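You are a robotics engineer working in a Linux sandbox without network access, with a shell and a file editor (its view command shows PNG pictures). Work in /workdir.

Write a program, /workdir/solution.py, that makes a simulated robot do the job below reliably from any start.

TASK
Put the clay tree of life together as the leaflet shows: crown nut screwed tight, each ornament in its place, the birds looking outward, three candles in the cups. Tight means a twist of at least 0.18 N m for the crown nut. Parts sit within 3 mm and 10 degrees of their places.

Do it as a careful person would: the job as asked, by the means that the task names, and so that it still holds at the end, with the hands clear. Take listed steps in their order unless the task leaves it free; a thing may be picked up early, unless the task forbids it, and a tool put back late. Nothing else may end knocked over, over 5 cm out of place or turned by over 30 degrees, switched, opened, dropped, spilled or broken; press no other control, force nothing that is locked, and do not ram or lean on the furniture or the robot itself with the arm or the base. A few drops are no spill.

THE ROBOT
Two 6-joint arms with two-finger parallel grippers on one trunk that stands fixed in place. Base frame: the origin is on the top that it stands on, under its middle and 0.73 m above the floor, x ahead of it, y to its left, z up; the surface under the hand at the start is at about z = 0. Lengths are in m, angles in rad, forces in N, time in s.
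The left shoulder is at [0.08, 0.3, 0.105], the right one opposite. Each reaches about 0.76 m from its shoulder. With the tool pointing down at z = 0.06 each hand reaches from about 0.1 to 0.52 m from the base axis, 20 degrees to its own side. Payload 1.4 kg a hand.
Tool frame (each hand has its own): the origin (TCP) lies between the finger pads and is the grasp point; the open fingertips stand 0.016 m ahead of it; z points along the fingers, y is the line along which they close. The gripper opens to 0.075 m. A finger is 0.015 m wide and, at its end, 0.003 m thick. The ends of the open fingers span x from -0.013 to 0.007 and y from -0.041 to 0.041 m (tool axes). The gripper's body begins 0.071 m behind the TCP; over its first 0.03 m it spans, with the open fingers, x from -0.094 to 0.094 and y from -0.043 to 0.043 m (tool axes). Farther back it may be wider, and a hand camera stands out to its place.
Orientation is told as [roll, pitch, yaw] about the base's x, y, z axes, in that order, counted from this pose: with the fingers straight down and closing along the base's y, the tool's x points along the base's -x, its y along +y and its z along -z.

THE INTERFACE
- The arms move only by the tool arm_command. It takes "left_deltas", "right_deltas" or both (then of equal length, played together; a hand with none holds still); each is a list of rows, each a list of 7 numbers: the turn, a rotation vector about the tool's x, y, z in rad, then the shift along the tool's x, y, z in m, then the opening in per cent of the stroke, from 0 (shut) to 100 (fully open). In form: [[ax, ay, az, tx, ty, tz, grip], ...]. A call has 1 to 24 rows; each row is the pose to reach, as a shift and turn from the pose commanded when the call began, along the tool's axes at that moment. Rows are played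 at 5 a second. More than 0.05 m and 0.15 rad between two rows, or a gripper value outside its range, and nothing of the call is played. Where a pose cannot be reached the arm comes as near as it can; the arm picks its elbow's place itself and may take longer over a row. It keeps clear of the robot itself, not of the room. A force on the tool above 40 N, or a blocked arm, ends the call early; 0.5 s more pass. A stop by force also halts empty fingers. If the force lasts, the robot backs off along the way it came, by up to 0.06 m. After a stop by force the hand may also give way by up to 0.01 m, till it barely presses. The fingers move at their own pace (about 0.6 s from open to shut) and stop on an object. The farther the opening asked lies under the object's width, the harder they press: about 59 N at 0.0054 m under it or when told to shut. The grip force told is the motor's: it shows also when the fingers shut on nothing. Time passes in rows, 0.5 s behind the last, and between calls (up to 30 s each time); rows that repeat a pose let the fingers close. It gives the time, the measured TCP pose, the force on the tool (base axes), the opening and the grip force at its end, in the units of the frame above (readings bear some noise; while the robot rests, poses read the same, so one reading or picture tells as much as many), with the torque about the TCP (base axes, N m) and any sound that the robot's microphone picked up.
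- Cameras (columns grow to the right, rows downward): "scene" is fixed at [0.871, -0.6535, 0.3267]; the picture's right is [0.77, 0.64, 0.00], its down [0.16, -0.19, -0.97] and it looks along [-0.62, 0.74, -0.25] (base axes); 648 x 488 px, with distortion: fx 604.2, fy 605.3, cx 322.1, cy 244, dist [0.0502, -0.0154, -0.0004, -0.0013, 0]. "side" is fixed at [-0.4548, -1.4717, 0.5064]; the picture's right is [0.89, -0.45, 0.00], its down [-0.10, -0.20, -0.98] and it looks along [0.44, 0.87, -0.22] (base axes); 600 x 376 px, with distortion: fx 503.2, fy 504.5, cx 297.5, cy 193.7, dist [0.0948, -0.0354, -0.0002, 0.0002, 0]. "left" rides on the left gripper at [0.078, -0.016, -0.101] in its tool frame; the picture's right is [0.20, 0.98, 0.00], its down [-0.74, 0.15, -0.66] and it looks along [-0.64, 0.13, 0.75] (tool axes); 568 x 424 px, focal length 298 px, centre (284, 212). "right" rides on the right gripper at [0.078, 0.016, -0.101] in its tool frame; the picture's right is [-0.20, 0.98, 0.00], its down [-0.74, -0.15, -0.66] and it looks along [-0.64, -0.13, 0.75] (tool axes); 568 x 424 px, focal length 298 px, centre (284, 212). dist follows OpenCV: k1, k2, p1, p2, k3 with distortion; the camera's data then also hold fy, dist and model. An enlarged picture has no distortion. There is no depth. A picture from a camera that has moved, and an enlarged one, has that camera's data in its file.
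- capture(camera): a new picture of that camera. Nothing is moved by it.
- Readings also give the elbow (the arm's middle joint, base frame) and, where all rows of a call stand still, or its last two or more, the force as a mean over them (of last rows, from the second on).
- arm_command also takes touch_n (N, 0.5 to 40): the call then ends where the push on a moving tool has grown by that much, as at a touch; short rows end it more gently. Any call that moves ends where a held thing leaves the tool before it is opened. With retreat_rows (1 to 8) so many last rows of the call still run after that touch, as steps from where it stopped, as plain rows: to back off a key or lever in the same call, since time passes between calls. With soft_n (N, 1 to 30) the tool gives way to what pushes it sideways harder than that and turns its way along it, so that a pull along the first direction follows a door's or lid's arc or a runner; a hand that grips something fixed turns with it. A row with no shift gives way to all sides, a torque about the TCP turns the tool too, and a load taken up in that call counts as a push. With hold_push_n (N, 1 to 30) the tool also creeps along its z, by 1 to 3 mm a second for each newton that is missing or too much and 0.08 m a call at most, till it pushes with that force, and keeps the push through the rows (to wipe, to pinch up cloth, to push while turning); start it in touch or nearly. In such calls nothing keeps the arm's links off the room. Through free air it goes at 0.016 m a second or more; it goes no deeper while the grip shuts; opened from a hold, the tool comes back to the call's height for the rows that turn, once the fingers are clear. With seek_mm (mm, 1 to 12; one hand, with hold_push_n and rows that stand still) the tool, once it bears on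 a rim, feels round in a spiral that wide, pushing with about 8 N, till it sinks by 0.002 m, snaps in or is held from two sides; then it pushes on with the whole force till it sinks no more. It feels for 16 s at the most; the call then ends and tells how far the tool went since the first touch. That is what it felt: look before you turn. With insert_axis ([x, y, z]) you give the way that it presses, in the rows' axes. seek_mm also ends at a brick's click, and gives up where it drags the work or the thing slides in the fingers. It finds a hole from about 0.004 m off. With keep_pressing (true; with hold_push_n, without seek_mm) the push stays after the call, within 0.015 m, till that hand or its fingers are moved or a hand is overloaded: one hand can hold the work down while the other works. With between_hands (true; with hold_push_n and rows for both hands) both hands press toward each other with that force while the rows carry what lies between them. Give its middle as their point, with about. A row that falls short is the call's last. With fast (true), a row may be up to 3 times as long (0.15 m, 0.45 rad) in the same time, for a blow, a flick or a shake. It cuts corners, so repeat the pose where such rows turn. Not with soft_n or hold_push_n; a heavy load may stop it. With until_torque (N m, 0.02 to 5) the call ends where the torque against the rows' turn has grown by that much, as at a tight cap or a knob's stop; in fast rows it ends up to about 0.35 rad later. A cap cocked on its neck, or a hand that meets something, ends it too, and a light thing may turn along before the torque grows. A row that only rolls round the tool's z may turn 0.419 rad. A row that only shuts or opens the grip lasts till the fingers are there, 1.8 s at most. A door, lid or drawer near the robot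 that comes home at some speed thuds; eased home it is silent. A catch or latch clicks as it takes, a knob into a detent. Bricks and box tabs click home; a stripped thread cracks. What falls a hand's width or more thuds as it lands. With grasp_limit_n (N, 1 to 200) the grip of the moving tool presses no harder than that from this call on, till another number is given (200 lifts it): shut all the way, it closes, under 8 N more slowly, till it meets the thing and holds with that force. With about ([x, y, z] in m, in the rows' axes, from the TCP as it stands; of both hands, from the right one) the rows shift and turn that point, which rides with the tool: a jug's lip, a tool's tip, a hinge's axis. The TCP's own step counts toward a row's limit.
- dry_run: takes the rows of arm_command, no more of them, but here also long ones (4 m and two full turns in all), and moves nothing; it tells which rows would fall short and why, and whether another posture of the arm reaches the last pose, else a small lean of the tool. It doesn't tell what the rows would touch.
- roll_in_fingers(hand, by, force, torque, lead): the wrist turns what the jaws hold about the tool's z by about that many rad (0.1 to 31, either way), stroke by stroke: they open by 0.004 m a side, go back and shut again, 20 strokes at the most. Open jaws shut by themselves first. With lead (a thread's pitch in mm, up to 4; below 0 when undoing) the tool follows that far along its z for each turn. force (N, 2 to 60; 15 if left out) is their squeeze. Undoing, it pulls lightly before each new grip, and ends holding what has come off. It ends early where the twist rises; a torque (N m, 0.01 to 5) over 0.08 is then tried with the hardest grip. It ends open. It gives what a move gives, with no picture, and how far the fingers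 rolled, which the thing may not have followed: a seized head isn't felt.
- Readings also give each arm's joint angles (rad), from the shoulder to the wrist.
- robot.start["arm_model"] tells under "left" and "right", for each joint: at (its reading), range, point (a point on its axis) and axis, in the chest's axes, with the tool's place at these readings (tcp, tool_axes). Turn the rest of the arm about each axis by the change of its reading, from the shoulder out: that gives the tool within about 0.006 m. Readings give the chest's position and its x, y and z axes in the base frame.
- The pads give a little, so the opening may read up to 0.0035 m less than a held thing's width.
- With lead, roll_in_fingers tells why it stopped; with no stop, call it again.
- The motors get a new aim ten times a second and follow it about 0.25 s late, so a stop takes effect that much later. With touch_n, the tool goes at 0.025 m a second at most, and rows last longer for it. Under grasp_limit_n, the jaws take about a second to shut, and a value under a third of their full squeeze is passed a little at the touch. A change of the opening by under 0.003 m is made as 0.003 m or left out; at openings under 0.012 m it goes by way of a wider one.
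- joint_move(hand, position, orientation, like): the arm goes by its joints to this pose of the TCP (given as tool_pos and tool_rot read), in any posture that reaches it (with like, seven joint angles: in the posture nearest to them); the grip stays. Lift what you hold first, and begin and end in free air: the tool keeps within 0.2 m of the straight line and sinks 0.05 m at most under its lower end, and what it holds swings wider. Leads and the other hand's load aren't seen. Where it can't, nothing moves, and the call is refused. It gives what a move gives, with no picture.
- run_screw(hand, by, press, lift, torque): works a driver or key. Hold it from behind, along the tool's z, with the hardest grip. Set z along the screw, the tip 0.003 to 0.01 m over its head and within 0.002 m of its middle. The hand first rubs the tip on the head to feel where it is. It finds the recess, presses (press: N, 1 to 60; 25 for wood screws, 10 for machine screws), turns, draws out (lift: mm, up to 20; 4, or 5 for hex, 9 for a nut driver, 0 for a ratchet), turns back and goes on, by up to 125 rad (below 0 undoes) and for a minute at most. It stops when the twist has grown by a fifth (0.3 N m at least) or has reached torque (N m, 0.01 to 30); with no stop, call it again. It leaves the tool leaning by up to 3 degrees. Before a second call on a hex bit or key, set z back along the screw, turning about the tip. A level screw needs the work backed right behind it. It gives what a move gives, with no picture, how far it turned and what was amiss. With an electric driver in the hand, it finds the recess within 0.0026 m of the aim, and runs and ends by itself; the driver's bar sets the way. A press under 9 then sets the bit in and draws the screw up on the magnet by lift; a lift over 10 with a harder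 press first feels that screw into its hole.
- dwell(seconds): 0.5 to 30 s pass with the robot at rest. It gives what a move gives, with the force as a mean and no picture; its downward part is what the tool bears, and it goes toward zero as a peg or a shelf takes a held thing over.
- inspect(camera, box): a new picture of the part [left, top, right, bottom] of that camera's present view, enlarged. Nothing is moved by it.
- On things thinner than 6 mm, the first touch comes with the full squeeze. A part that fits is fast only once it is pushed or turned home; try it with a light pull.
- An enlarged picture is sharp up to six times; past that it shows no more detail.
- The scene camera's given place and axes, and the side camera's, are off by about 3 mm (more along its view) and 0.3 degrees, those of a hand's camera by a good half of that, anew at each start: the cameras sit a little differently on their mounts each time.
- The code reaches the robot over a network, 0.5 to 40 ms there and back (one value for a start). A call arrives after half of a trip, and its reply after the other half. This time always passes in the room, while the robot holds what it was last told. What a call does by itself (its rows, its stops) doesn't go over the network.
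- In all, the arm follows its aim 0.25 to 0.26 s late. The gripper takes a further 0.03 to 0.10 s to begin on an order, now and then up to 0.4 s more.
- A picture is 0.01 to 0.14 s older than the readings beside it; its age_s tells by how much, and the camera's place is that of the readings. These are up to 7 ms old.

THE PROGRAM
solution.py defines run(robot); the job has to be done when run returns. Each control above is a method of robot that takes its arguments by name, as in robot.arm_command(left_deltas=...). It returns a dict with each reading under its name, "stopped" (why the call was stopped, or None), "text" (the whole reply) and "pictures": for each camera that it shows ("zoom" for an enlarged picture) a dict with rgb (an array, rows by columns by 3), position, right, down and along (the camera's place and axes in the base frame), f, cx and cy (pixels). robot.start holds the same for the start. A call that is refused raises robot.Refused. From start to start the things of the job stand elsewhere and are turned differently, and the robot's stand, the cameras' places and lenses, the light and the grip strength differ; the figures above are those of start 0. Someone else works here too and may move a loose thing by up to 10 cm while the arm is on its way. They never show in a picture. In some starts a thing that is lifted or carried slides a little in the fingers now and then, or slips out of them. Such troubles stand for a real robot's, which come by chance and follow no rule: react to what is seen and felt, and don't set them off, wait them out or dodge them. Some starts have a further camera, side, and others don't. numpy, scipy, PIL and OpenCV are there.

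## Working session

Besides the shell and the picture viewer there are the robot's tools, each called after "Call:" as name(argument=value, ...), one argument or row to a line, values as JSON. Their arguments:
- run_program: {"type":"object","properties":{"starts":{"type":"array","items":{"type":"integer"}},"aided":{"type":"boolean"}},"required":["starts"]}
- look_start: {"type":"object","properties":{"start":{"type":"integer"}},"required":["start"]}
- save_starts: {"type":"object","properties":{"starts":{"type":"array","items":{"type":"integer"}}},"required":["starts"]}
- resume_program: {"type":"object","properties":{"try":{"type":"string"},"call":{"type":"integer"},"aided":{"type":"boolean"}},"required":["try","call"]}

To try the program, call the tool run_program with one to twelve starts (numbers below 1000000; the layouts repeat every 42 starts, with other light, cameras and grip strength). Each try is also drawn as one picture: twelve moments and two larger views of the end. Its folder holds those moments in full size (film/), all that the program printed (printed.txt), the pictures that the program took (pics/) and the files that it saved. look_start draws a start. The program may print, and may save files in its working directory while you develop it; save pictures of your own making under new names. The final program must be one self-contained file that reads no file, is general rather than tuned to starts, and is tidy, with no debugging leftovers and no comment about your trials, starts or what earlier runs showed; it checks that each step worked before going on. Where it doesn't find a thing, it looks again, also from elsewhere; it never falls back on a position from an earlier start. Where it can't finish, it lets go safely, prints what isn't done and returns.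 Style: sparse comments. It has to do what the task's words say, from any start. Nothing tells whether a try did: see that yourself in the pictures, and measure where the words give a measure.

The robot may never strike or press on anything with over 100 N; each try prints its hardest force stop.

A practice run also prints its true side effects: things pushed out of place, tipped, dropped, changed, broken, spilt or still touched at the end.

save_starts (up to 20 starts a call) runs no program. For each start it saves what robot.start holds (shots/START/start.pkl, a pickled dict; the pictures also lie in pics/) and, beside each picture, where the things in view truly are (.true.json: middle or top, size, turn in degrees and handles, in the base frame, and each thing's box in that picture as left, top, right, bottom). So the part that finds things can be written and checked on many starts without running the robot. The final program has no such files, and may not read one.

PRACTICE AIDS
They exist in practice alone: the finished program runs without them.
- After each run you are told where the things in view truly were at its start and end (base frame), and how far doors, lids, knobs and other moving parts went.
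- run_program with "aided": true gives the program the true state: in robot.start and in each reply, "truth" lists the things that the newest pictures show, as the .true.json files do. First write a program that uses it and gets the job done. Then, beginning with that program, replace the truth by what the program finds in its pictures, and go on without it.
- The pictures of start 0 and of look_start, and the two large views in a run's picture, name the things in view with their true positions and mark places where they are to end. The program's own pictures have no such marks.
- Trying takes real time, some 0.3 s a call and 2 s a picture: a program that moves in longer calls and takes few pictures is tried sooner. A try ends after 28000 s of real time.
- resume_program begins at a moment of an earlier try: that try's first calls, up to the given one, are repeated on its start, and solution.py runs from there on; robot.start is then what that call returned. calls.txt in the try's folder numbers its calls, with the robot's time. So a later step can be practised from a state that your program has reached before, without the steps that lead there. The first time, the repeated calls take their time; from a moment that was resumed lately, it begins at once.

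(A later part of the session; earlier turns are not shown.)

```bash
cd /workdir && cat src/g_eyes.py
```

```text
# ---------------------------------------------------------------- moving about and looking

WIDE, NARROW = (12, 8, 5, 3, 2, 1), (6, 4, 2, 1, 0.6)
LOOKOUTS = [(0.22, 0.08), (0.42, 0.1), (0.32, 0.34), (0.2, 0.5), (0.42, 0.4), (0.15, 0.2)]


class Trouble(Exception):
    """A step did not go as planned; the weight tells how much of the patience it uses up."""
    weight = 1


class Lost(Trouble):
    """The whole table was searched in vain."""
    weight = 4


class NoWay(Trouble):
    """No safe move was found, and nothing has moved."""


class Table:
    """The arms and the things on the table, as far as they are known. Shades only keep the arms away."""

    def __init__(self, robot):
        self.robot = robot
        self.rng = np.random.default_rng(1)
        self.kinds = make_kinds()
        self.kit = []
        self.arms = [Arm(robot, hand) for hand in HANDS]
        self.foot = Thing(self.kinds["foot"], pose(spin(2, -np.pi / 2), [0.3, 0, 0]))
        self.things, self.fixtures, self.shades, self.unseen = [self.foot], [], [], Thing(Unseen())
        self.glances, self.lost_at, self.yard, self.leeway = [], self.foot.centre, None, 0.0

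    def other(self, arm):
        return self.arms[arm is self.arms[0]]

    def fixed(self):
        """What cannot be moved. The robot keeps clear of its mounts by itself, so they may be given some leeway."""
        mounts = [Thing(self.kinds["arm mount"], arm.base @ pose(None, BASE[arm.hand] - self.leeway * EX)) for arm in self.arms]
        return mounts + [Thing(self.kinds["pole"])] + self.fixtures

    def standing(self, *without):
        return self.fixed() + [t for t in self.things if not any(t.carried_by(w) for w in without)]

    def loose(self, *without):
        return [t for t in self.things if t.host is None and t is not self.foot and t not in without]

    def obstacles(self, *without):
        return self.standing(*without) + self.shades + [self.unseen]

    def neighbour(self, arm, postures=None, margin=0.015):
        other = self.other(arm)
        return [Thing(Limb(other, [other.q] if postures is None else postures, margin))]

    @contextmanager
    def wary(self, floor):
        """Keeps the arms above what may stand anywhere."""
        before, self.unseen.kind.floor = self.unseen.kind.floor, floor
        try:
            yield
        finally:
            self.unseen.kind.floor = before

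    def move(self, thing, T):
        change = T @ inv(thing.pose)
        for t in self.things:
            if t.carried_by(thing):
                t.pose = change @ t.pose
                t.pose[:3, :3] = turn(turn_of(t.pose[:3, :3]))

    def forget(self, thing):
        self.lost_at = thing.centre * [1, 1, 0]
        self.things = [t for t in self.things if t is self.foot or not t.carried_by(thing)]

    def follow_up(self, arm, whole):
        """After a move: the load has gone along, unless it has left the fingers."""
        if arm.load:
            thing = arm.load
            self.move(thing, arm.tool @ arm.held)
            if not whole:
                arm.jaws(0, rows=5)
            if arm.opening < 0.001:
                arm.load = None
                self.forget(thing)
                raise Trouble(f"the {thing.kind.name} left the fingers")
        if not whole:
            arm.mishaps.append(arm.q)
            raise Trouble("the arm was stopped")

    def travel(self, arm, q, may_clear=True):
        """Moves an arm to a posture; the other arm goes home first if it is in the way and may be sent."""
        opening = arm.opening if arm.load else arm.grip
        if may_clear and distances(self.neighbour(arm, margin=0.05), *arm.balls(np.linspace(arm.q, q, 8), opening)).min() < 0.02:
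            self.park(self.other(arm))
        path = find_path(arm, q, opening, self.standing(arm.load) + self.neighbour(arm), self.shades + [self.unseen], self.rng)
        if path is not None:
            arm.trail = np.vstack([arm.q, path])
            self.follow_up(arm, arm.follow(path, rest=2))
        elif may_clear:
            self.park(self.other(arm), False)
            self.travel(arm, q, False)
        else:
            raise NoWay("no free way for the arm")

    def park(self, arm, may_clear=True):
        if np.abs(arm.q - arm.home).max() > 0.1:
            try:
                self.travel(arm, arm.home, False)
            except NoWay:
                if not may_clear:
                    raise
                self.park(self.other(arm), False)
                self.travel(arm, arm.home, False)

    def visit(self, arm, q, opening=STROKE, may_clear=True):
        """Takes an empty hand to a posture and opens it as soon as there is room; tells whether there was a way."""
        if clearance(arm, arm.q[None], opening, self.standing())[0] > 0.005:
            arm.grip = opening
        try:
            self.travel(arm, q, may_clear)
        except NoWay:
            return False
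        if arm.grip != opening:
            arm.jaws(opening)
        return True

    def viewpoints(self, arm, target, near, far, without=(), steep=(25, 90), beside=None, count=4000):
        """Postures in which the camera has the target in plain view, and the directions it looks along.
        The other arm is taken to be at home unless its postures are given."""
        rng, out = self.rng, target - BASE[arm.hand]
        slope = np.arcsin(rng.uniform(*np.sin(np.radians(steep)), count))
        R = spin(2, rng.normal(np.arctan2(out[1], out[0]), 1.2, count)) @ spin(1, np.pi / 2 + slope)
        R = R @ spin(2, rng.normal(np.pi / 2, 1.0, count))
        eyes = target - R[..., 2] * rng.uniform(near, far, (count, 1))
        Q, room = arm.solve(pose(R @ spin(0, -rng.uniform(0.2, 0.35, count)), eyes) @ inv(arm.lens))
        Q, eyes = Q[room > 0.1][:count // 8], eyes[room > 0.1][:count // 8]
        if not len(Q):
            return Q, eyes
        beside = [self.other(arm).home] if beside is None else beside
        rays = unit(eyes - target)
        sight = target + rays[:, None] * np.geomspace(0.012, 0.85 * np.linalg.norm(eyes - target, axis=1), 24).T[..., None]
        links = arm.balls(Q, STROKE)[0][:, :len(LINK_RADII) - 3]
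        ok = np.linalg.norm(sight[:, :, None] - links[:, None], axis=-1).min((1, 2)) > 0.07
        ok &= distances(self.standing(*without) + self.neighbour(arm, beside[:1], -0.004), sight, 0.0) > 0.005
        ok &= clearance(arm, Q, STROKE, self.obstacles() + self.neighbour(arm, beside)) > 0.025
        return Q[ok], -rays[ok]

    def look(self, arm, around=None, margin=0.0):
        view = arm.look(around, margin)
        view.hands = [o for a in self.arms for shape, T in a.fingers() for o in outlines(view, shape, T)]
        return view

    def around(self, point, radius, without=None):
        """Shapes and poses of the parts and racks near a point."""
        things = self.things + [t for t in self.fixtures if "rack" in t.kind.name]
        return [(t.kind.shape, t.pose) for t in things if t is not without and norm(t.centre - point) < t.kind.radius + radius]

    def fit(self, views, thing, belief, reaches, start=None):
        start = thing.pose if start is None else start
        if thing.kind.round:
            belief = belief.copy()
            belief[:3, :3] = inv(inv(belief[:3, :3]) + 0.05 * np.outer(start[:3, 2], start[:3, 2]))
        return Fit(views, thing.kind, start, belief, self.around(thing.centre, thing.kind.radius + 0.11, thing), reaches)

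    # ------------------------------------------------------------ the foot, and the arms' flaws

    def glance(self, arm, point):
        """A wide picture of a point from above, as far as the arm can get one."""
        Q, rays = self.viewpoints(arm, point, 0.28, 0.55, self.things, (45, 90))
        if len(Q):
            self.visit(arm, Q[np.argmin(np.linalg.norm((Q - arm.q) * JOINT_EFFORT, axis=1) + 3 * rays[:, 2])])
        return self.look(arm)

    def spot_foot(self, arm, view):
        """Looks straight at the foot if the picture shows it, and takes its pose from it and the parts on it."""
        foot, before = self.foot, self.foot.pose
        score, spot = find_disc(view)
        if score < 0.2 or spot[1] * arm.side < -0.15 and not self.other(arm).load:
            return False
        if not arm.has_in_view(view.pose, foot.kind.balls + spot).all():
            spot = find_disc(self.glance(arm, spot))[1]
        view, tree = self.look(arm, foot.kind.points + spot, 0.02), copy.copy(foot.kind)
        tree.shape = [Piece(p.colour, apply(inv(before) @ t.pose, p.points) / MM)
                      for t in self.things if t.carried_by(foot) for p in t.kind.shape]
        belief = information([0.05, 0.05, 0.3], [0.015, 0.015, 0.002])
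        fits = [Fit([view], tree, pose(spin(2, yaw), spot), belief, [], WIDE) for yaw in heading(before) + np.arange(-75, 91, 15) * DEG]
        self.move(foot, max(fits, key=lambda fit: fit.score).pose)
        best = self.fit([view], foot, information([0.05, 0.05, 0.01], 0.002), NARROW[2:])
        found = foot.kind.like(levelled(best.pose, foot.kind.centre / 4), before)
        moved = best.score > 0.5 and np.abs(apply(found, foot.kind.points) - apply(before, foot.kind.points)).max() > 0.004
        self.move(foot, found if moved else before)
        return best.score > 0.5

    def find_foot(self):
        """Looks for the foot where it was, then along the table."""
        arms = sorted((arm for arm in self.arms if not arm.load), key=lambda arm: norm(BASE[arm.hand] - self.foot.centre))
        spots = [(arm, self.foot.centre * [1, 1, 0]) for arm in arms]
        spots += [(arm, np.array([x, y * arm.side, 0])) for x, y in LOOKOUTS for arm in arms]
        with self.wary(0.155):
            if not any(self.spot_foot(arm, self.glance(arm, spot)) for arm, spot in spots * 2):
                raise Trouble("the foot is not to be found")

    def learn(self, arm, movable, count):
        """Learns the arm's flaws by looking at the foot from many sides; tells whether the sightings agree."""
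        foot, visited, wanted = self.foot, [], len(arm.sightings) + count
        self.park(self.other(arm))
        for _ in range(2 * count + 1):
            Q = np.vstack([self.viewpoints(arm, foot.centre, 0.2, far, [foot], (20, 90))[0] for far in (0.3, 0.45, 0.7)])
            if len(arm.sightings) == wanted or not len(Q):
                break
            distance = np.linalg.norm((arm.forward(Q) @ arm.lens)[:, :3, 3] - foot.centre, axis=1)
            tips = arm.forward(Q)[:, :3, 3]
            merit = -4 * distance - 0.15 * np.linalg.norm((Q - arm.q) * JOINT_EFFORT, axis=1)
            merit -= 1.0 * ((tips[:, 2] < 0.18) & (np.linalg.norm((tips - foot.centre)[:, :2], axis=1) < 0.16))
            if visited:
                merit += cdist(Q * [2, 1, 1, 1.3, 1.3, 0.6], np.array(visited) * [2, 1, 1, 1.3, 1.3, 0.6]).min(1)
            visited.append(Q[np.argmax(merit)])
            if self.visit(arm, visited[-1]):
                view = self.look(arm, foot.points, 0.01 if len(arm.sightings) > 1 else 0.05)
                fit = self.fit([view], foot, information(0.12, 0.04), (35, 25, 16, 10, 6, 4, 2, 1))
                if fit.score < 0.25:
                    return False
                if fit.score > 0.45:
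                    arm.sightings.append([arm.reading, inv(view.pose) @ fit.pose, fit.weights, None])
                    stand, worst = calibrate(arm, foot, movable)
                    if worst > 6:
                        return False
                    self.move(foot, stand)
        return len(arm.sightings) >= 4

    def learn_both(self, count):
        """Both arms learn from the foot; they start afresh if it has not stood still meanwhile."""
        for _ in range(4):
            near, far = sorted(self.arms, key=lambda arm: norm(BASE[arm.hand] - self.foot.centre))
            undo = [(arm, arm.flaws, len(arm.sightings)) for arm in self.arms]
            try:
                if self.learn(near, True, count) and self.learn(far, False, count) and self.learn(near, False, 1):
                    for sighting in near.sightings + far.sightings:
                        sighting[3] = self.foot.pose if sighting[3] is None else sighting[3]
                    return undo.clear()
            finally:
                for arm, flaws, kept in undo:
                    arm.assume(flaws)
                    del arm.sightings[kept:]
            self.find_foot()
        raise Trouble("the foot could not be seen well enough")

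    # ------------------------------------------------------------ searching

    def patches(self, arm, view, shrink, point, without=None):
        screens = arm.fingers() + [(t.kind.shape, t.pose) for t in self.fixtures if t.kind.name == "leaflet"]
        view.slack = 0.0015
        return find_patches(view, self.around(point, 2, without), screens, shrink, view.scale(point))

    def close_up(self, arm, points, kinds, without=None):
        """The patches that might be one of the kinds, in an enlarged picture of these points."""
        view, middle = self.look(arm, points, 0.022), (points.min(0) + points.max(0)) / 2
        reach = (0.5 * np.ptp(points, axis=0).max() + 0.015) * view.scale(middle)
        return [p for p in self.patches(arm, view, 4, middle, without)
                if any(p.might_be(k) for k in kinds) and norm(p.middle - view.project(middle)) < reach][:4]

    def identify(self, arm, patch, kinds):
        """Adds the thing that a patch of a wide picture shows, if it is of one of the kinds."""
        rays = patch.view.direction(patch.pixels)
        points = patch.view.pose[:3, 3] + rays * norm(patch.point - patch.view.pose[:3, 3])
        others = self.around(patch.point, 0.2)
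        found = [(*recognise([p], [k for k in kinds if p.might_be(k)], others), p) for p in self.close_up(arm, points, kinds)]
        for score, kind, T, patch in sorted(found, key=lambda f: -f[0]):
            if score > 0.55 and np.mean(distances(self.things, apply(T, kind.balls)[:, None], 0.0) < 0.001) < 0.1:
                self.things.append(Thing(kind, kind.settled(T), patch))
                return

    def confirm(self, arm, thing):
        """Holds a second view against the first. A thing that it does not bear out is forgotten."""
        first, others = thing.glimpse, self.around(thing.centre, 0.2, thing)
        kinds = [k for k in self.missing(True) if first.might_be(k)]
        found = [recognise([first, second], [k for k in kinds if second.might_be(k)], others)
                 for second in self.close_up(arm, thing.points, [thing.kind], thing)]
        score, kind, T = max(found, key=lambda f: f[0], default=(0, None, None))
        if score > 0.6:
            thing.kind, thing.pose, thing.glimpse = kind, kind.settled(T), None
        else:
            self.things.remove(thing)

    def missing(self, sure=False):
        """The kinds of which the table has too few."""
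        found = [t.kind for t in self.things if not (sure and t.glimpse)]
        return [kind for kind in dict.fromkeys(self.kit) if found.count(kind) < self.kit.count(kind)]

    @staticmethod
    def shows(arm, cameras, X, before):
        """Which points the cameras show from above, and from another direction than before."""
        rays = unit(X - cameras[..., None, :3, 3])
        return arm.has_in_view(cameras, X) & (rays[..., 2] < -0.55) & ((rays * before).sum(-1) < 0.93)

    def next_view(self, X, worth, before):
        """Sends an arm where most of the points' worth is in view. Points that no arm gets to see lose worth."""
        best = (0, None, None)
        for arm in self.arms:
            chance = worth ** 2 * (np.linalg.norm(X - BASE[arm.hand], axis=1) < 0.66) + 1e-12
            for k in self.rng.choice(len(X), 3, p=chance / chance.sum()):
                Q = self.viewpoints(arm, X[k], 0.22, 0.5, self.things, (35, 90), count=2000)[0][:80]
                if not len(Q):
                    worth[k] *= 0.6
                    continue
                gain = self.shows(arm, arm.forward(Q) @ arm.lens, X, before) @ worth
                gain = gain / (2.5 + np.linalg.norm((Q - arm.q) * JOINT_EFFORT, axis=1))
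                best = max(best, (gain.max(), arm, Q[np.argmax(gain)]), key=lambda b: b[0])
        return best[1] if best[1] and self.visit(*best[1:]) else None

    def search(self, near, spread):
        """Looks over the table, beginning round a point, till every part of the kit is seen from two sides."""
        cells = np.mgrid[0.0:0.68:0.03, -0.75:0.68:0.03, 0.015:0.02].reshape(3, -1).T
        cells = cells[distances([t for t in self.fixed() if "rack" not in t.kind.name], cells[:, None], 0.0) > 0.006]
        worth, leads = 1 / (1 + (np.linalg.norm(cells - near, axis=1) / spread) ** 3), np.zeros(len(cells))
        for _ in range(45):
            if not self.missing(True):
                break
            unsure = [t for t in self.things if t.glimpse]
            X = np.vstack([cells] + [t.centre for t in unsure])
            before = np.vstack([0 * cells] + [t.glimpse.view.direction(t.glimpse.middle) for t in unsure])
            worth /= worth.max()
            wanted = (worth + leads) * (1 if self.missing() else 0.001)
            wanted, start = np.r_[wanted, np.full(len(unsure), 10.0)], wanted + 1e-15
            arm = self.next_view(X, wanted, before)
            fade = wanted[:len(cells)] / start
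            if arm:
                view = self.look(arm)
                self.glances.append((arm, arm.reading, view))
                shown = self.shows(arm, view.pose, X, before)
                sight = X[:, None] + np.linspace(0.03, 0.5, 16)[:, None] * (view.pose[:3, 3] - X[:, None])
                fade *= np.where(shown, np.where(distances(self.things + self.fixtures, sight, 0.0) > 0.008, 0.03, 0.4), 1)[:len(cells)]
            worth, leads = worth * fade, leads * fade * 0.8
            if arm:
                for k, thing in enumerate(unsure, len(cells)):
                    if shown[k] and distances([t for t in self.things if t is not thing], sight[k:k + 1], 0.0)[0] > 0.008:
                        self.confirm(arm, thing)
                for point in self.scan(arm, view, cells):
                    leads[np.argmin(np.linalg.norm(cells - point, axis=1))] = 6
        self.things = [t for t in self.things if not t.glimpse or t.kind in self.missing(True)]

    def scan(self, arm, view, cells):
        """Identifies what is new in a wide picture; returns the places of patches at its edges."""
        leads = []
        for patch in self.patches(arm, view, 1, view.pose[:3, 3] * [1, 1, 0]):
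            kinds = [k for k in self.missing(True) if patch.might_be(k)]
            known = distances(self.things, patch.point[None, None], 0.0)[0] < 0.001
            if kinds and not known and np.linalg.norm(cells - patch.point, axis=1).min() < 0.04:
                if self.shows(arm, view.pose, patch.point[None], 0)[0]:
                    self.identify(arm, patch, kinds)
                else:
                    leads.append(patch.point)
        return leads

    def find_fixtures(self):
        """Finds the leaflet and the racks in the wide pictures taken so far."""
        for arm, reading, view in self.glances:
            view.pose = arm.camera(reading)
        views, masks, self.fixtures = [g[2] for g in self.glances], [g[0].screen for g in self.glances], []
        for name, least in (("leaflet", 0.15), ("pin rack", 0.55), ("candle rack", 0.55)):
            kind = self.kinds[name]
            (x0, y0, _), (x1, y1, top) = kind.points.min(0), kind.points.max(0)
            near, far, low = (0.4, 0.15, 0.002) if name == "leaflet" else (0.1, x1, top)
            corners = np.array([(x0, y0, low), (x0, y1, low), (far, y1, top), (far, y0, top)])
            spots = np.mgrid[near:0.66:0.009, -0.7:0.6:0.009, 0:1].reshape(3, -1).T
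            spots = spots[distances([self.foot] + self.fixtures, spots[:, None] + corners / 2 - [0, 0, 0.003], 0.0) > 0.005]
            score, T = find_board(views, masks, corners, pose(np.tile(np.eye(3), (len(spots), 1, 1)), spots))
            if score > least:
                self.fixtures.append(Thing(kind, T))

    def fence_in(self):
        """The yard is the part of the table that the kit is known to have to itself; the fence takes in the robot too."""
        points = [t.points[:, :2] for t in self.things + self.fixtures]
        self.yard = ConvexHull(np.vstack(points + ([self.yard.points[self.yard.vertices]] if self.yard else [])))
        self.unseen.kind.fence = ConvexHull(np.vstack([self.yard.points] + [t.points[:, :2] for t in self.fixed()]))

    def survey(self):
        """Finds the foot, learns the arms by it, then finds the fixtures and the parts."""
        with self.wary(0.155):
            for (x, y), arm in itertools.product(LOOKOUTS[2::-1], self.arms):
                view = self.glance(arm, np.array([x, y * arm.side, 0]))
                self.glances.append((arm, arm.reading, view))
            self.move(self.foot, pose(self.foot.pose[:3, :3], max((find_disc(g[2]) for g in self.glances), key=lambda f: f[0])[1]))
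        self.find_foot()
        with self.wary(0.085):
            self.learn_both(6)
            self.find_fixtures()
            self.search(self.foot.centre, 0.45)
        self.find_fixtures()
        self.fence_in()
```

```bash
cd /workdir && cat src/h_hands.py
```

```text
# ---------------------------------------------------------------- taking, placing and turning

PITCH = 0.001
STEP = 5 * DEG


class Place:
    """Where a part is to sit, on the table or in its host's frame, and how deep it goes in or on.
    Above and below are its neighbours on the trunk; way is how a part was last brought to it."""

    def __init__(self, name, kind, seat, on=None, depth=0.0):
        self.name, self.kind, self.seat, self.on, self.depth = name, kind, seat, on, depth
        self.rise = max(depth + 0.02, 0.025)
        self.part = self.above = self.below = self.way = None

    @property
    def marks(self):
        """The parts by which it is found in a picture, the best first."""
        return [p.part for p in (self.on, self.below) if p and p.part]

    @property
    def pose(self):
        return self.seat if self.on is None else (self.on.part or self.on).pose @ self.seat

    @property
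    def askew(self):
        return 0.0 if self.kind.round else wrap(heading(self.part.pose) - heading(self.pose))

    def ways(self):
        """The poses in which the part may be brought, and what each costs. A bird can be turned once it sits."""
        if self.on is None or len(self.kind.copies) > 1:
            return self.pose @ self.kind.copies, 0.0
        yaws = np.radians(np.arange(-180, 180, 15))
        return self.pose @ pose(spin(2, yaws)), 0.6 * (yaws != 0) + 0.1 * np.abs(yaws)


class Hands(Table):
    """The single acts of the job. Each checks its outcome and raises Trouble if that is amiss."""

    def __init__(self, robot):
        super().__init__(robot)
        self.failures, self.missed = 0, Counter()

    def costs(self, arm, holds, poses, away, things):
        things = things + self.neighbour(arm, [self.other(arm).home])
        batch = 6000 // max(len(poses), 1) + 1
        return np.vstack([stations(arm, holds[k:k + batch], poses, away, things) for k in range(0, len(holds), batch)])

    def rise_for(self, thing):
        """How far a thing has to be lifted to come free."""
        rises = np.array([0.025, 0.04, 0.06, 0.085, 0.115])
        return rises[np.argmax(distances(self.standing(thing), thing.balls + rises[:, None, None] * EZ, 0.0) > 0.006)]

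    def exits(self, thing):
        """Shifts that set a thing free: straight up, or sideways where the tree hangs over it."""
        def free(away, things, start=0 * EZ):
            clear = distances(things, thing.balls + start + np.linspace(0, 1, 10)[:, None, None] * away, 0.0)
            return clear.min() > min(clear[0], 0.005) - 0.0015

        up, tree = self.rise_for(thing) * EZ, [t for t in self.standing(thing) if t.host]
        if free(up, tree):
            return [up]
        sideways = np.c_[disc(0, 0, 0.055), np.full(12, 0.006)]
        return [d for d in sideways if free(d, self.standing(thing)) and free(up, tree, d)] or [up]

    def bear(self, arm, goal, height, pace=0.3, tolerance=None, **options):
        """Moves the load straight to this height over a pose."""
        T = shifted(arm.load.kind.like(goal, arm.load.pose), height * EZ) @ inv(arm.held)
        self.follow_up(arm, arm.line(T, pace, arm.held[:3, 3], **options))
        if tolerance:
            self.follow_up(arm, arm.settle(T, tolerance, arm.held[:3, 3]))

    def locate(self, views, thing, reaches):
        """Corrects the pose of a thing that is at rest; returns how far it was off."""
        belief, before = information([0.03, 0.03, 0.1], [0.008, 0.008, 0.0025]), thing.centre
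        fit = self.fit(views, thing, belief, reaches)
        if fit.score < 0.45:
            starts = [shifted(thing.pose, d) for d in 0.002 * np.vstack([0 * EZ, np.eye(3), -np.eye(3)])]
            fit = max([fit] + [self.fit(views, thing, belief, NARROW[1:], start) for start in starts], key=lambda f: f.score)
        if fit.score < 0.3:
            if thing.host is None:
                self.forget(thing)
            raise Trouble(f"the {thing.kind.name} is not where it was")
        self.move(thing, fit.pose)
        return norm(thing.centre - before)

    def let_go(self, arm, opening):
        arm.load = None
        arm.jaws(opening)
        arm.line(arm.tool @ pose(None, -BACK * EZ))

    @contextmanager
    def hand_at(self, arm, thing, grasp, width):
        """Brings the open fingers round a thing and yields the tool's pose; unless they take it, they then back off.
        The posture counts as a mishap till all has gone well."""
        planned, fingers = thing.pose, hand_balls(arm.hand, width + SLACK)

        def goal(back=0.0):
            x = gap(planned @ grasp, thing.kind.like(thing.pose, planned) @ grasp)
            T = nudged(planned @ grasp, np.r_[x[:2].clip(-0.04, 0.04), x[2:]])
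            low = (apply(T, fingers[:, :3])[:, 2] - fingers[:, 3]).min()
            return shifted(T, max(0.002 - low, 0) * EZ) @ pose(None, -back * EZ)

        self.park(self.other(arm))
        arm.mishaps.append(arm.solve(goal())[0])
        if not self.visit(arm, arm.solve(goal(BACK))[0], width + SLACK):
            raise NoWay(f"no free way to the {thing.kind.name}")
        views = [self.look(arm, thing.points, 0.015)]
        off = self.locate(views, thing, WIDE)
        Q, room = arm.solve(np.array([goal(), goal(0.02), goal(BACK)]))
        if off > 0.012 or room.min() < -0.03 or distances(self.standing(thing), *arm.balls(Q, width + SLACK)).min() < -0.003:
            raise Trouble(f"the {thing.kind.name} has moved")
        self.follow_up(arm, arm.settle(goal(BACK), 0.003))
        try:
            for back, guard in ((0.02, {}), (0.0, {"touch_n": 20})):
                whole, views[-1].slack = arm.line(goal(back), **guard), 0.0015
                views = [views[-1], self.look(arm, thing.points, 0.008)]
                self.locate(views, thing, NARROW)
                whole = whole and arm.settle(goal(back), 0.0015, tries=2, **guard)
                self.follow_up(arm, whole or back == 0 and norm(gap(arm.tool, goal())[3:]) < 0.004)
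            yield goal()
            arm.mishaps.pop()
        finally:
            if not arm.load:
                self.let_go(arm, width + SLACK)
                if thing.host is None:
                    self.move(thing, thing.kind.settled(thing.pose))

    def pinch(self, arm, width, squeeze):
        arm.jaws(0, squeeze)
        if not np.clip(width - 0.006, 0.001, 0.72 * width) < arm.opening < width + 0.006:
            self.missed[width] += 1
            raise Trouble("the fingers did not close as they should")

    def take(self, arm, thing, grasp, width):
        hold, things = [Hold(grasp, width, 0)], self.obstacles(thing)
        away = min(self.exits(thing), key=lambda d: self.costs(arm, hold, thing.pose[None], d, things).min())
        with self.hand_at(arm, thing, grasp, width) as goal:
            self.pinch(arm, width, thing.kind.squeeze)
            arm.load, arm.held = thing, inv(goal) @ thing.pose
            arm.held[[0, 2], 3] = (inv(arm.tool) @ thing.pose)[[0, 2], 3]
        self.follow_up(arm, True)
        self.bear(arm, thing.pose, away[2], 0.5)
        if away[:2].any():
            self.bear(arm, shifted(thing.pose, away), -away[2])
        self.look_at_load(arm)

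    def fit_load(self, arm, views, reaches):
        """Finds how the load sits in the fingers, also if it has slid; returns how far its lower end was off."""
        thing, tool = arm.load, arm.tool
        belief = information([0.05, 0.12, 0.05], [0.003, 0.002, 0.003], tool[:3, :3], thing.centre - tool[:3, 3])
        fit, before = self.fit(views, thing, belief, reaches), thing.pose[:3, 3]
        if len(views) == 1:
            unmoved = self.fit(views, thing, 50 * belief, reaches)
            fit = unmoved if unmoved.score > fit.score - 0.08 else fit
        down = tool[:3, :3] @ unit(tool[2, :3] * [-1, 0, -1])
        for enough, tilts, slides in ((0.75, [0], (-7, 7, 14, 21)), (0.4, (-0.25, 0.25), (-7, 0, 7, 14, 21))):
            if fit.score < enough:
                starts = [nudged(thing.pose, np.r_[a * tool[:3, 1], s * MM * down], tool[:3, 3]) for a in tilts for s in slides]
                slid = max((self.fit(views, thing, belief, WIDE[1:], start) for start in starts), key=lambda f: f.score)
                fit = slid if slid.score > fit.score + 0.12 else fit
        if fit.score < 0.25:
            raise Trouble(f"the {thing.kind.name} does not show in the fingers")
        self.move(thing, fit.pose)
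        arm.held = inv(tool) @ thing.pose
        return norm(thing.pose[:3, 3] - before)

    def look_at_load(self, arm):
        self.fit_load(arm, [self.look(arm, arm.load.points, 0.01)], WIDE[1:])

    def holding_costs(self, arm, poses, rise):
        return self.costs(arm, [Hold(inv(arm.held), arm.opening, 0)], poses, rise * EZ, self.obstacles(arm.load))[0]

    def bring(self, arm, place):
        """Carries the load to over a place; returns its pose there in the place's frame."""
        ways, extra = place.ways()
        cost = self.holding_costs(arm, ways, place.rise) + extra
        if np.isinf(cost.min()):
            raise NoWay(f"the {place.kind.name} is not held so that it can be put down there")
        way = ways[np.argmin(cost)]
        self.travel(arm, arm.solve(shifted(way, place.rise * EZ) @ inv(arm.held))[0])
        return inv(place.pose) @ way

    def set_down(self, arm, place):
        """Puts the load on the table. One that may topple or roll has to be found anew."""
        thing = arm.load
        goal = place.pose @ self.bring(arm, place)
        try:
            self.look_at_load(arm)
        except Trouble:
            print(f"the {thing.kind.name} is set down by feel")
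        else:
            self.bear(arm, goal, 0.007, tolerance=0.002)
        goal = thing.kind.like(goal, thing.pose)
        arm.line(shifted(goal, -0.003 * EZ) @ inv(arm.held), 0.2, free=False, rest=2, touch_n=15)
        self.move(thing, goal)
        self.let_go(arm, arm.opening + SLACK)
        if thing.kind.pinned or goal[2, 2] < 0.99:
            return self.forget(thing)
        self.locate([self.look(arm, thing.points, 0.02)], thing, WIDE)
        self.move(thing, thing.kind.settled(thing.pose))

    # ------------------------------------------------------------ on the tree

    def unwatched(self, arm, point):
        """The cost of working at a point too near to the other arm's base for that arm to watch."""
        return np.clip(50 * (0.33 - norm((point - BASE[self.other(arm).hand])[:2])), 0, 2.5)

    def post(self, arm, point, postures, without, square=0.9):
        """Sends the other arm to where it sees a point from the side; returns the arms that watch.
        Square is the sine of the angle wanted between the two cameras' views."""
        eye, own = self.other(arm), point - (arm.forward(postures[0]) @ arm.lens)[:3, 3]
        for far, steep in ((0.45, (8, 40)), (0.65, (5, 70))):
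            Q, rays = self.viewpoints(eye, point, 0.17, far, [without], steep, postures, 6000)
            if len(Q):
                across = np.abs(np.cross(unit(rays * [1, 1, 0]), unit(own * [1, 1, 0]))[:, 2])
                sight = (eye.forward(Q) @ eye.lens)[:, :3, 3] - point
                clear = distances(self.loose(without), point + np.linspace(0.05, 0.8, 24)[:, None] * sight[:, None], 0.0)
                cost = 3 * np.linalg.norm(sight, axis=1) - 2 * rays[:, 2] + 60 * np.maximum(0.02 - clear, 0)
                cost += 0.3 * np.linalg.norm((Q - eye.q) * JOINT_EFFORT, axis=1) + 4 * np.abs(np.minimum(across, 0.9) - square)
                if any(self.visit(eye, q, may_clear=False) for q in Q[np.argsort(cost)[:3]]):
                    return [arm, eye]
        self.park(eye, False)
        return [arm]

    def follow_host(self, views, host):
        """Takes note if the tree has shifted or the host has turned on the trunk."""
        fit = self.fit(views, host, information([0.002, 0.002, 0.06], [0.004, 0.004, 0.001]), WIDE)
        change = gap(host.pose, host.kind.like(fit.pose, host.pose))
        if fit.score > 0.4 and norm(change[3:5]) + host.kind.radius * abs(change[2]) > 0.0025:
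            self.move(self.foot, shifted(self.foot.pose, change[3:] * [1, 1, 0]))
            self.move(host, swivelled(host.pose, change[2]))

    def anchored(self, views, marks):
        """Those views that show one of the marks, each with its camera shifted so that it shows where it is known."""
        found = []
        for view in map(copy.copy, views):
            view.slack = 5e-5
            for mark in marks:
                fit = self.fit([view], mark, information([0.005, 0.005, 0.01], 0.002), NARROW)
                if fit.score > 0.3:
                    view.pose = mark.pose @ inv(mark.kind.like(fit.pose, mark.pose)) @ view.pose
                    found.append(view)
                    break
        return found

    def sight(self, arms, place, thing, whole):
        """Pictures of a part at its place: close up, or with all of its host, which is then followed."""
        host, mouth = place.on.part, apply(place.pose, place.depth * EZ)
        near = thing.points[np.linalg.norm((thing.points - mouth)[:, :2], axis=1) < 0.07]
        points = np.vstack([thing.points, host.points] if whole else [near, mouth + 0.02 * (CORNERS - EZ / 2)])
        views = [self.look(arm, points, 0.01) for arm in arms]
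        if whole:
            for view in views:
                view.slack = 0.001
            self.follow_host(views, host)
        return views

    def watch(self, arms, place, whole=False):
        """Measures the first arm's load against its place's host; returns how far it was off."""
        arm = arms[0]
        views = self.anchored(self.sight(arms, place, arm.load, whole), place.marks)
        if not views:
            arm.mishaps.append(arm.solve(place.pose @ place.way @ inv(arm.held))[0])
            raise Trouble(f"the {place.on.name} is not seen where it was")
        off = self.fit_load(arm, views, WIDE[1:] if whole else NARROW)
        if off > 0.007 and np.isinf(self.holding_costs(arm, (place.pose @ place.way)[None], place.rise)[0]):
            raise Trouble(f"the {place.kind.name} has slid too far in the fingers")
        return off

    def insert(self, arm, place, retries):
        """Sets the load in or on its place under the eyes of both hands. If it meets the rim, it is tried farther on and
        farther back along its own camera's view, which tells least about that."""
        thing = arm.load
        way = place.way = self.bring(arm, place)
        seated, backed = arm.solve(place.pose @ way @ inv(arm.held) @ pose(np.array([np.eye(3)] * 2), [0 * EZ, -BACK * EZ]))[0]
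        mouth = apply(place.pose, (place.depth + 0.002) * EZ)
        arms = self.post(arm, mouth, [arm.q, (arm.q + seated) / 2, seated, backed], thing, 0.65 if retries else 0.9)
        onward = unit((mouth - arm.camera(arm.reading)[:3, 3]) * [1, 1, 0]) @ place.pose[:3, :3]
        self.watch(arms, place, True)
        for step in (0, 0, 1, -1):
            aside = shifted(way, step * (0.002 + 0.0015 * retries) * onward)
            for _ in range(4):
                self.bear(arm, place.pose @ aside, place.depth + 0.0035)
                if self.watch(arms, place) < 0.0015:
                    break
            self.bear(arm, place.pose @ aside, place.depth + 0.002, tolerance=0.0008)
            if self.descend(arms, place, aside):
                break
            self.bear(arm, thing.pose, place.pose[2, 3] + place.depth + 0.005 - thing.pose[2, 3])
        else:
            raise Trouble(f"the {place.name} does not go in")
        self.let_go(arm, arm.opening + SLACK)
        thing.host, place.part = place.on.part, thing
        self.move(thing, place.pose if len(thing.kind.copies) > 1 else place.pose @ way)
        self.verify(arms, place)

    def descend(self, arms, place, way):
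        """Goes down by stages, so that a part that meets a rim presses but lightly; tells whether it got home."""
        def astray():
            off = arms[0].load.pose[:3, 3] - place.pose[:3, 3] - height * EZ
            return off[2] > (0.003 if height >= 0 else 0.006) or norm(off[:2]) > 0.0034 + norm(way[:2, 3]) / 2

        for sunk in (0.005, 0.017, 0.1):
            height = max(place.depth - sunk, -0.001)
            self.bear(arms[0], place.pose @ way, height, 0.25 if sunk < 0.1 else 0.4, free=False)
            if sunk == 0.005 or astray():
                self.watch(arms, place)
                if astray():
                    return False
            if height < 0:
                return True

    def sits(self, views, place):
        """Whether the pictures show the part on its seat; its turn is taken from them."""
        thing, kind = place.part, place.kind
        self.move(thing, pose(spin(2, heading(thing.pose)), place.pose[:3, 3]))
        views = self.anchored(views, place.marks) or views
        fit = self.fit(views, thing, information([0.06, 0.06, 0.15], [0.0015, 0.0015, 0.004]), NARROW)
        good = fit.score > 0.4 and norm(apply(fit.pose, kind.centre) - thing.centre) < 0.003 and fit.pose[2, 2] > np.cos(8 * DEG)
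        if good:
            self.move(thing, pose(spin(2, heading(fit.pose)), place.pose[:3, 3]))
        return good, fit

    def verify(self, arms, place):
        if not self.sits(self.sight(arms, place, place.part, True), place)[0]:
            raise Trouble(f"the {place.name} is not seen on its seat")

    def best_stroke(self, thing, starts, turns, sink=0.0):
        """The arm, grasp, width and turn by which a seated part can be turned farthest toward one of the turns.
        The hand may begin at any of the starts, which are counted in steps round the part."""
        kind, best = thing.kind, (-np.inf,)
        yaws, things = pose(spin(2, STEP * np.arange(72))), self.obstacles(thing) + [t for t in self.things if t.host is thing]
        for arm, wanted in itertools.product(self.arms, turns):
            cost = self.costs(arm, kind.holds, shifted(thing.pose, -sink * EZ) @ yaws, sink * EZ, things) + self.unease(kind.holds)[:, None]
            steps = int(np.sign(wanted)) * np.arange(min(np.ceil(abs(wanted) / STEP), 33) + 1, dtype=int)
            worst = np.maximum.accumulate(cost[:, (np.array(starts)[:, None] + steps) % 72], 2)
            done = np.minimum(np.abs(steps) * STEP, abs(wanted))
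            merit = np.where(steps != 0, 2 * (done - abs(wanted)) + (done == abs(wanted)) - worst, -np.inf)
            merit -= 0.5 * self.unwatched(arm, thing.centre)
            g, start, k = np.unravel_index(np.argmax(merit), merit.shape)
            grasp, width, _ = kind.holds[g]
            best = max(best, (merit.max(), arm, yaws[starts[start]] @ grasp, width, np.sign(wanted) * done[k]), key=lambda b: b[0])
        if len(best) == 1:
            raise NoWay(f"the {kind.name} cannot be turned")
        return best[1:]

    def whim(self, count):
        """Chance costs that lead to other choices after a failure."""
        return self.rng.uniform(0, 0.25 * min(self.failures, 6), count)

    def unease(self, holds):
        return [hold.awkward + self.missed[hold.width] for hold in holds] + self.whim(len(holds))

    def swivel(self, arm, start, axis, a, b, pace=1.0, **options):
        """Turns the hand from one angle off its start to another, about the upright axis through a point."""
        poses = np.array([swivelled(start, x, axis) for x in np.linspace(a, b, int(abs(b - a) / 0.05) + 2)])
        self.follow_up(arm, arm.follow(np.clip(arm.solve(poses)[0], JOINT_LOW, JOINT_HIGH), pace, **options))

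    def face(self, place):
        """Turns a seated part about its axis toward the heading that it should have."""
        thing, wanted = place.part, -place.askew
        other_way = [wanted - 2 * np.pi * np.sign(wanted)] * bool(abs(wanted) > 1)
        arm, grasp, width, by = self.best_stroke(thing, [0], [wanted] + other_way)
        with self.hand_at(arm, thing, grasp, width) as start:
            by -= wrap(wanted + place.askew)
            self.pinch(arm, width, 15)
            self.swivel(arm, start, thing.pose[:3, 3], 0, by, 0.7, free=False, rest=2)
            self.move(thing, swivelled(thing.pose, gap(start, arm.tool)[2]))
        self.verify([arm], place)

    def follow_crown(self, arms, place):
        """Pictures of the nut, anchored on the part under it. The tree creeps as the nut is turned, and is followed."""
        bough, views = place.below.part, self.sight(arms, place.below, place.part, False)
        for view in views[1:]:
            view.slack = 0.001
        belief = information([0.005, 0.005, 0.1], [0.003, 0.003, 0.001])
        fit = self.fit(views, bough, belief, WIDE)
        if fit.score < 0.5:
            turned = [self.fit(views, bough, belief, WIDE, swivelled(bough.pose, a * DEG)) for a in (-6, -12, -20, 8)]
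            fit = max([fit] + turned, key=lambda f: f.score)
        if fit.score < 0.3:
            raise Trouble(f"the {place.below.name} is not where it was")
        change = gap(bough.pose, fit.pose)
        self.move(self.foot, shifted(swivelled(self.foot.pose, change[2]), change[3:] * [1, 1, 0]))
        return self.anchored(views, [bough])

    def thread_left(self, arms, place):
        """Measures how far the nut stands above the part under it."""
        nut, home = place.part, place.below.pose[2, 3] + place.below.kind.shape[0].points[:, 2].max()
        fit = self.fit(self.follow_crown(arms, place), nut, information(0.03, [0.001, 0.001, 0.003]), NARROW)
        if fit.score < 0.3:
            raise Trouble("the nut is not seen on its thread")
        left = np.clip(fit.pose[2, 3] - home, 0, 0.007)
        place.seat = shifted(place.seat, (home + left - place.pose[2, 3]) * EZ)
        self.move(nut, shifted(nut.pose, (home + left - nut.pose[2, 3]) * EZ))
        return left

    def nut_dots(self, arm, place):
        """The ten red dots round the nut as a wave in the frame of the part under it: its phase is ten times their turn."""
        for view in self.follow_crown([arm], place):
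            frame = pose(place.below.part.pose[:3, :3], [*place.below.part.pose[:2, 3], place.pose[2, 3]])
            eye = apply(inv(frame), view.pose[:3, 3])
            a, z = np.meshgrid(np.arctan2(eye[1], eye[0]) + np.arange(-36, 36) * DEG, [0.025, 0.026, 0.027])
            rgb = view.sample(view.project(apply(frame, np.stack([0.015 * np.cos(a), 0.015 * np.sin(a), z], -1))))
            return np.mean((1 - rgb[..., 1] / (rgb[..., 0] + 1)) * np.exp(10j * a))
        return 0j

    def tighten(self, place):
        """Runs the nut down in long strokes with a light grip, and the last of the way in short steps."""
        nut, left = place.part, 0.007
        arm, grasp, width, by = self.best_stroke(nut, range(72), [-33 * STEP], 0.008)
        with self.hand_at(arm, nut, grasp, width) as start:
            drop, axis = -by / (2 * np.pi) * PITCH, nut.pose[:3, 3]
            sweep = arm.solve(np.array([swivelled(start, a, axis) for a in np.linspace(0, by, 9)]))[0]
            arms = self.post(arm, nut.centre - 0.012 * EZ, sweep, nut)
            for count in range(int(9 * PITCH / drop)):
                seen = self.thread_left(arms, place)
                if count * drop > 2.5 * PITCH and seen > 5.3 * PITCH:
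                    nut.host = place.part = None
                    break
                left = min(seen, left - drop / 2)
                start, axis = shifted(start, nut.pose[:3, 3] - axis), nut.pose[:3, 3]
                self.follow_up(arm, arm.settle(start, 0.0012, tries=1))
                if left > drop + 0.65 * PITCH:
                    self.pinch(arm, width, 8)
                    self.swivel(arm, shifted(start, -0.003 * EZ), axis, 0, by, free=False)
                elif self.firm_up(arm, place, start, width, by):
                    return
                arm.jaws(width + SLACK)
                self.swivel(arm, shifted(start, nut.pose[:3, 3] - axis), nut.pose[:3, 3], by, 0)
        raise Trouble("the nut does not get tight")

    def firm_up(self, arm, place, start, width, by):
        """One stroke in short steps. Once the nut lags behind a light grip, the hardest one takes over and bears down, so
        that the foot holds on the table. Tells whether the nut then stands, so that the fingers slip or the tree turns along."""
        axis, angles = place.part.pose[:3, 3], np.linspace(0, by, int(-by / (12 * DEG)) + 2)
        self.pinch(arm, width, 10)
        dots, twist, stands, hard = self.nut_dots(arm, place), 0.0, 0, False
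        try:
            for a, b in zip(angles, angles[1:]):
                self.swivel(arm, shifted(start, -(0.006 if hard else 0.003) * EZ), axis, a, b, 0.6, free=False)
                torque = arm.reply[arm.hand + "_wrist_torque"][2]
                before, dots, twist = dots, self.nut_dots(arm, place), max(twist, torque)
                clear = min(abs(before), abs(dots)) > 0.03
                share = abs(np.angle(dots / before)) / 10 / (a - b) if clear else 0.5 * (torque < 0.3)
                stands += hard and share < 0.4
                if stands >= (2 if twist > 0.28 else 4):
                    return True
                if share < 0.6 and not hard:
                    hard = True
                    self.pinch(arm, width, 200)
            return False
        finally:
            arm.line(arm.tool, free=False)
```

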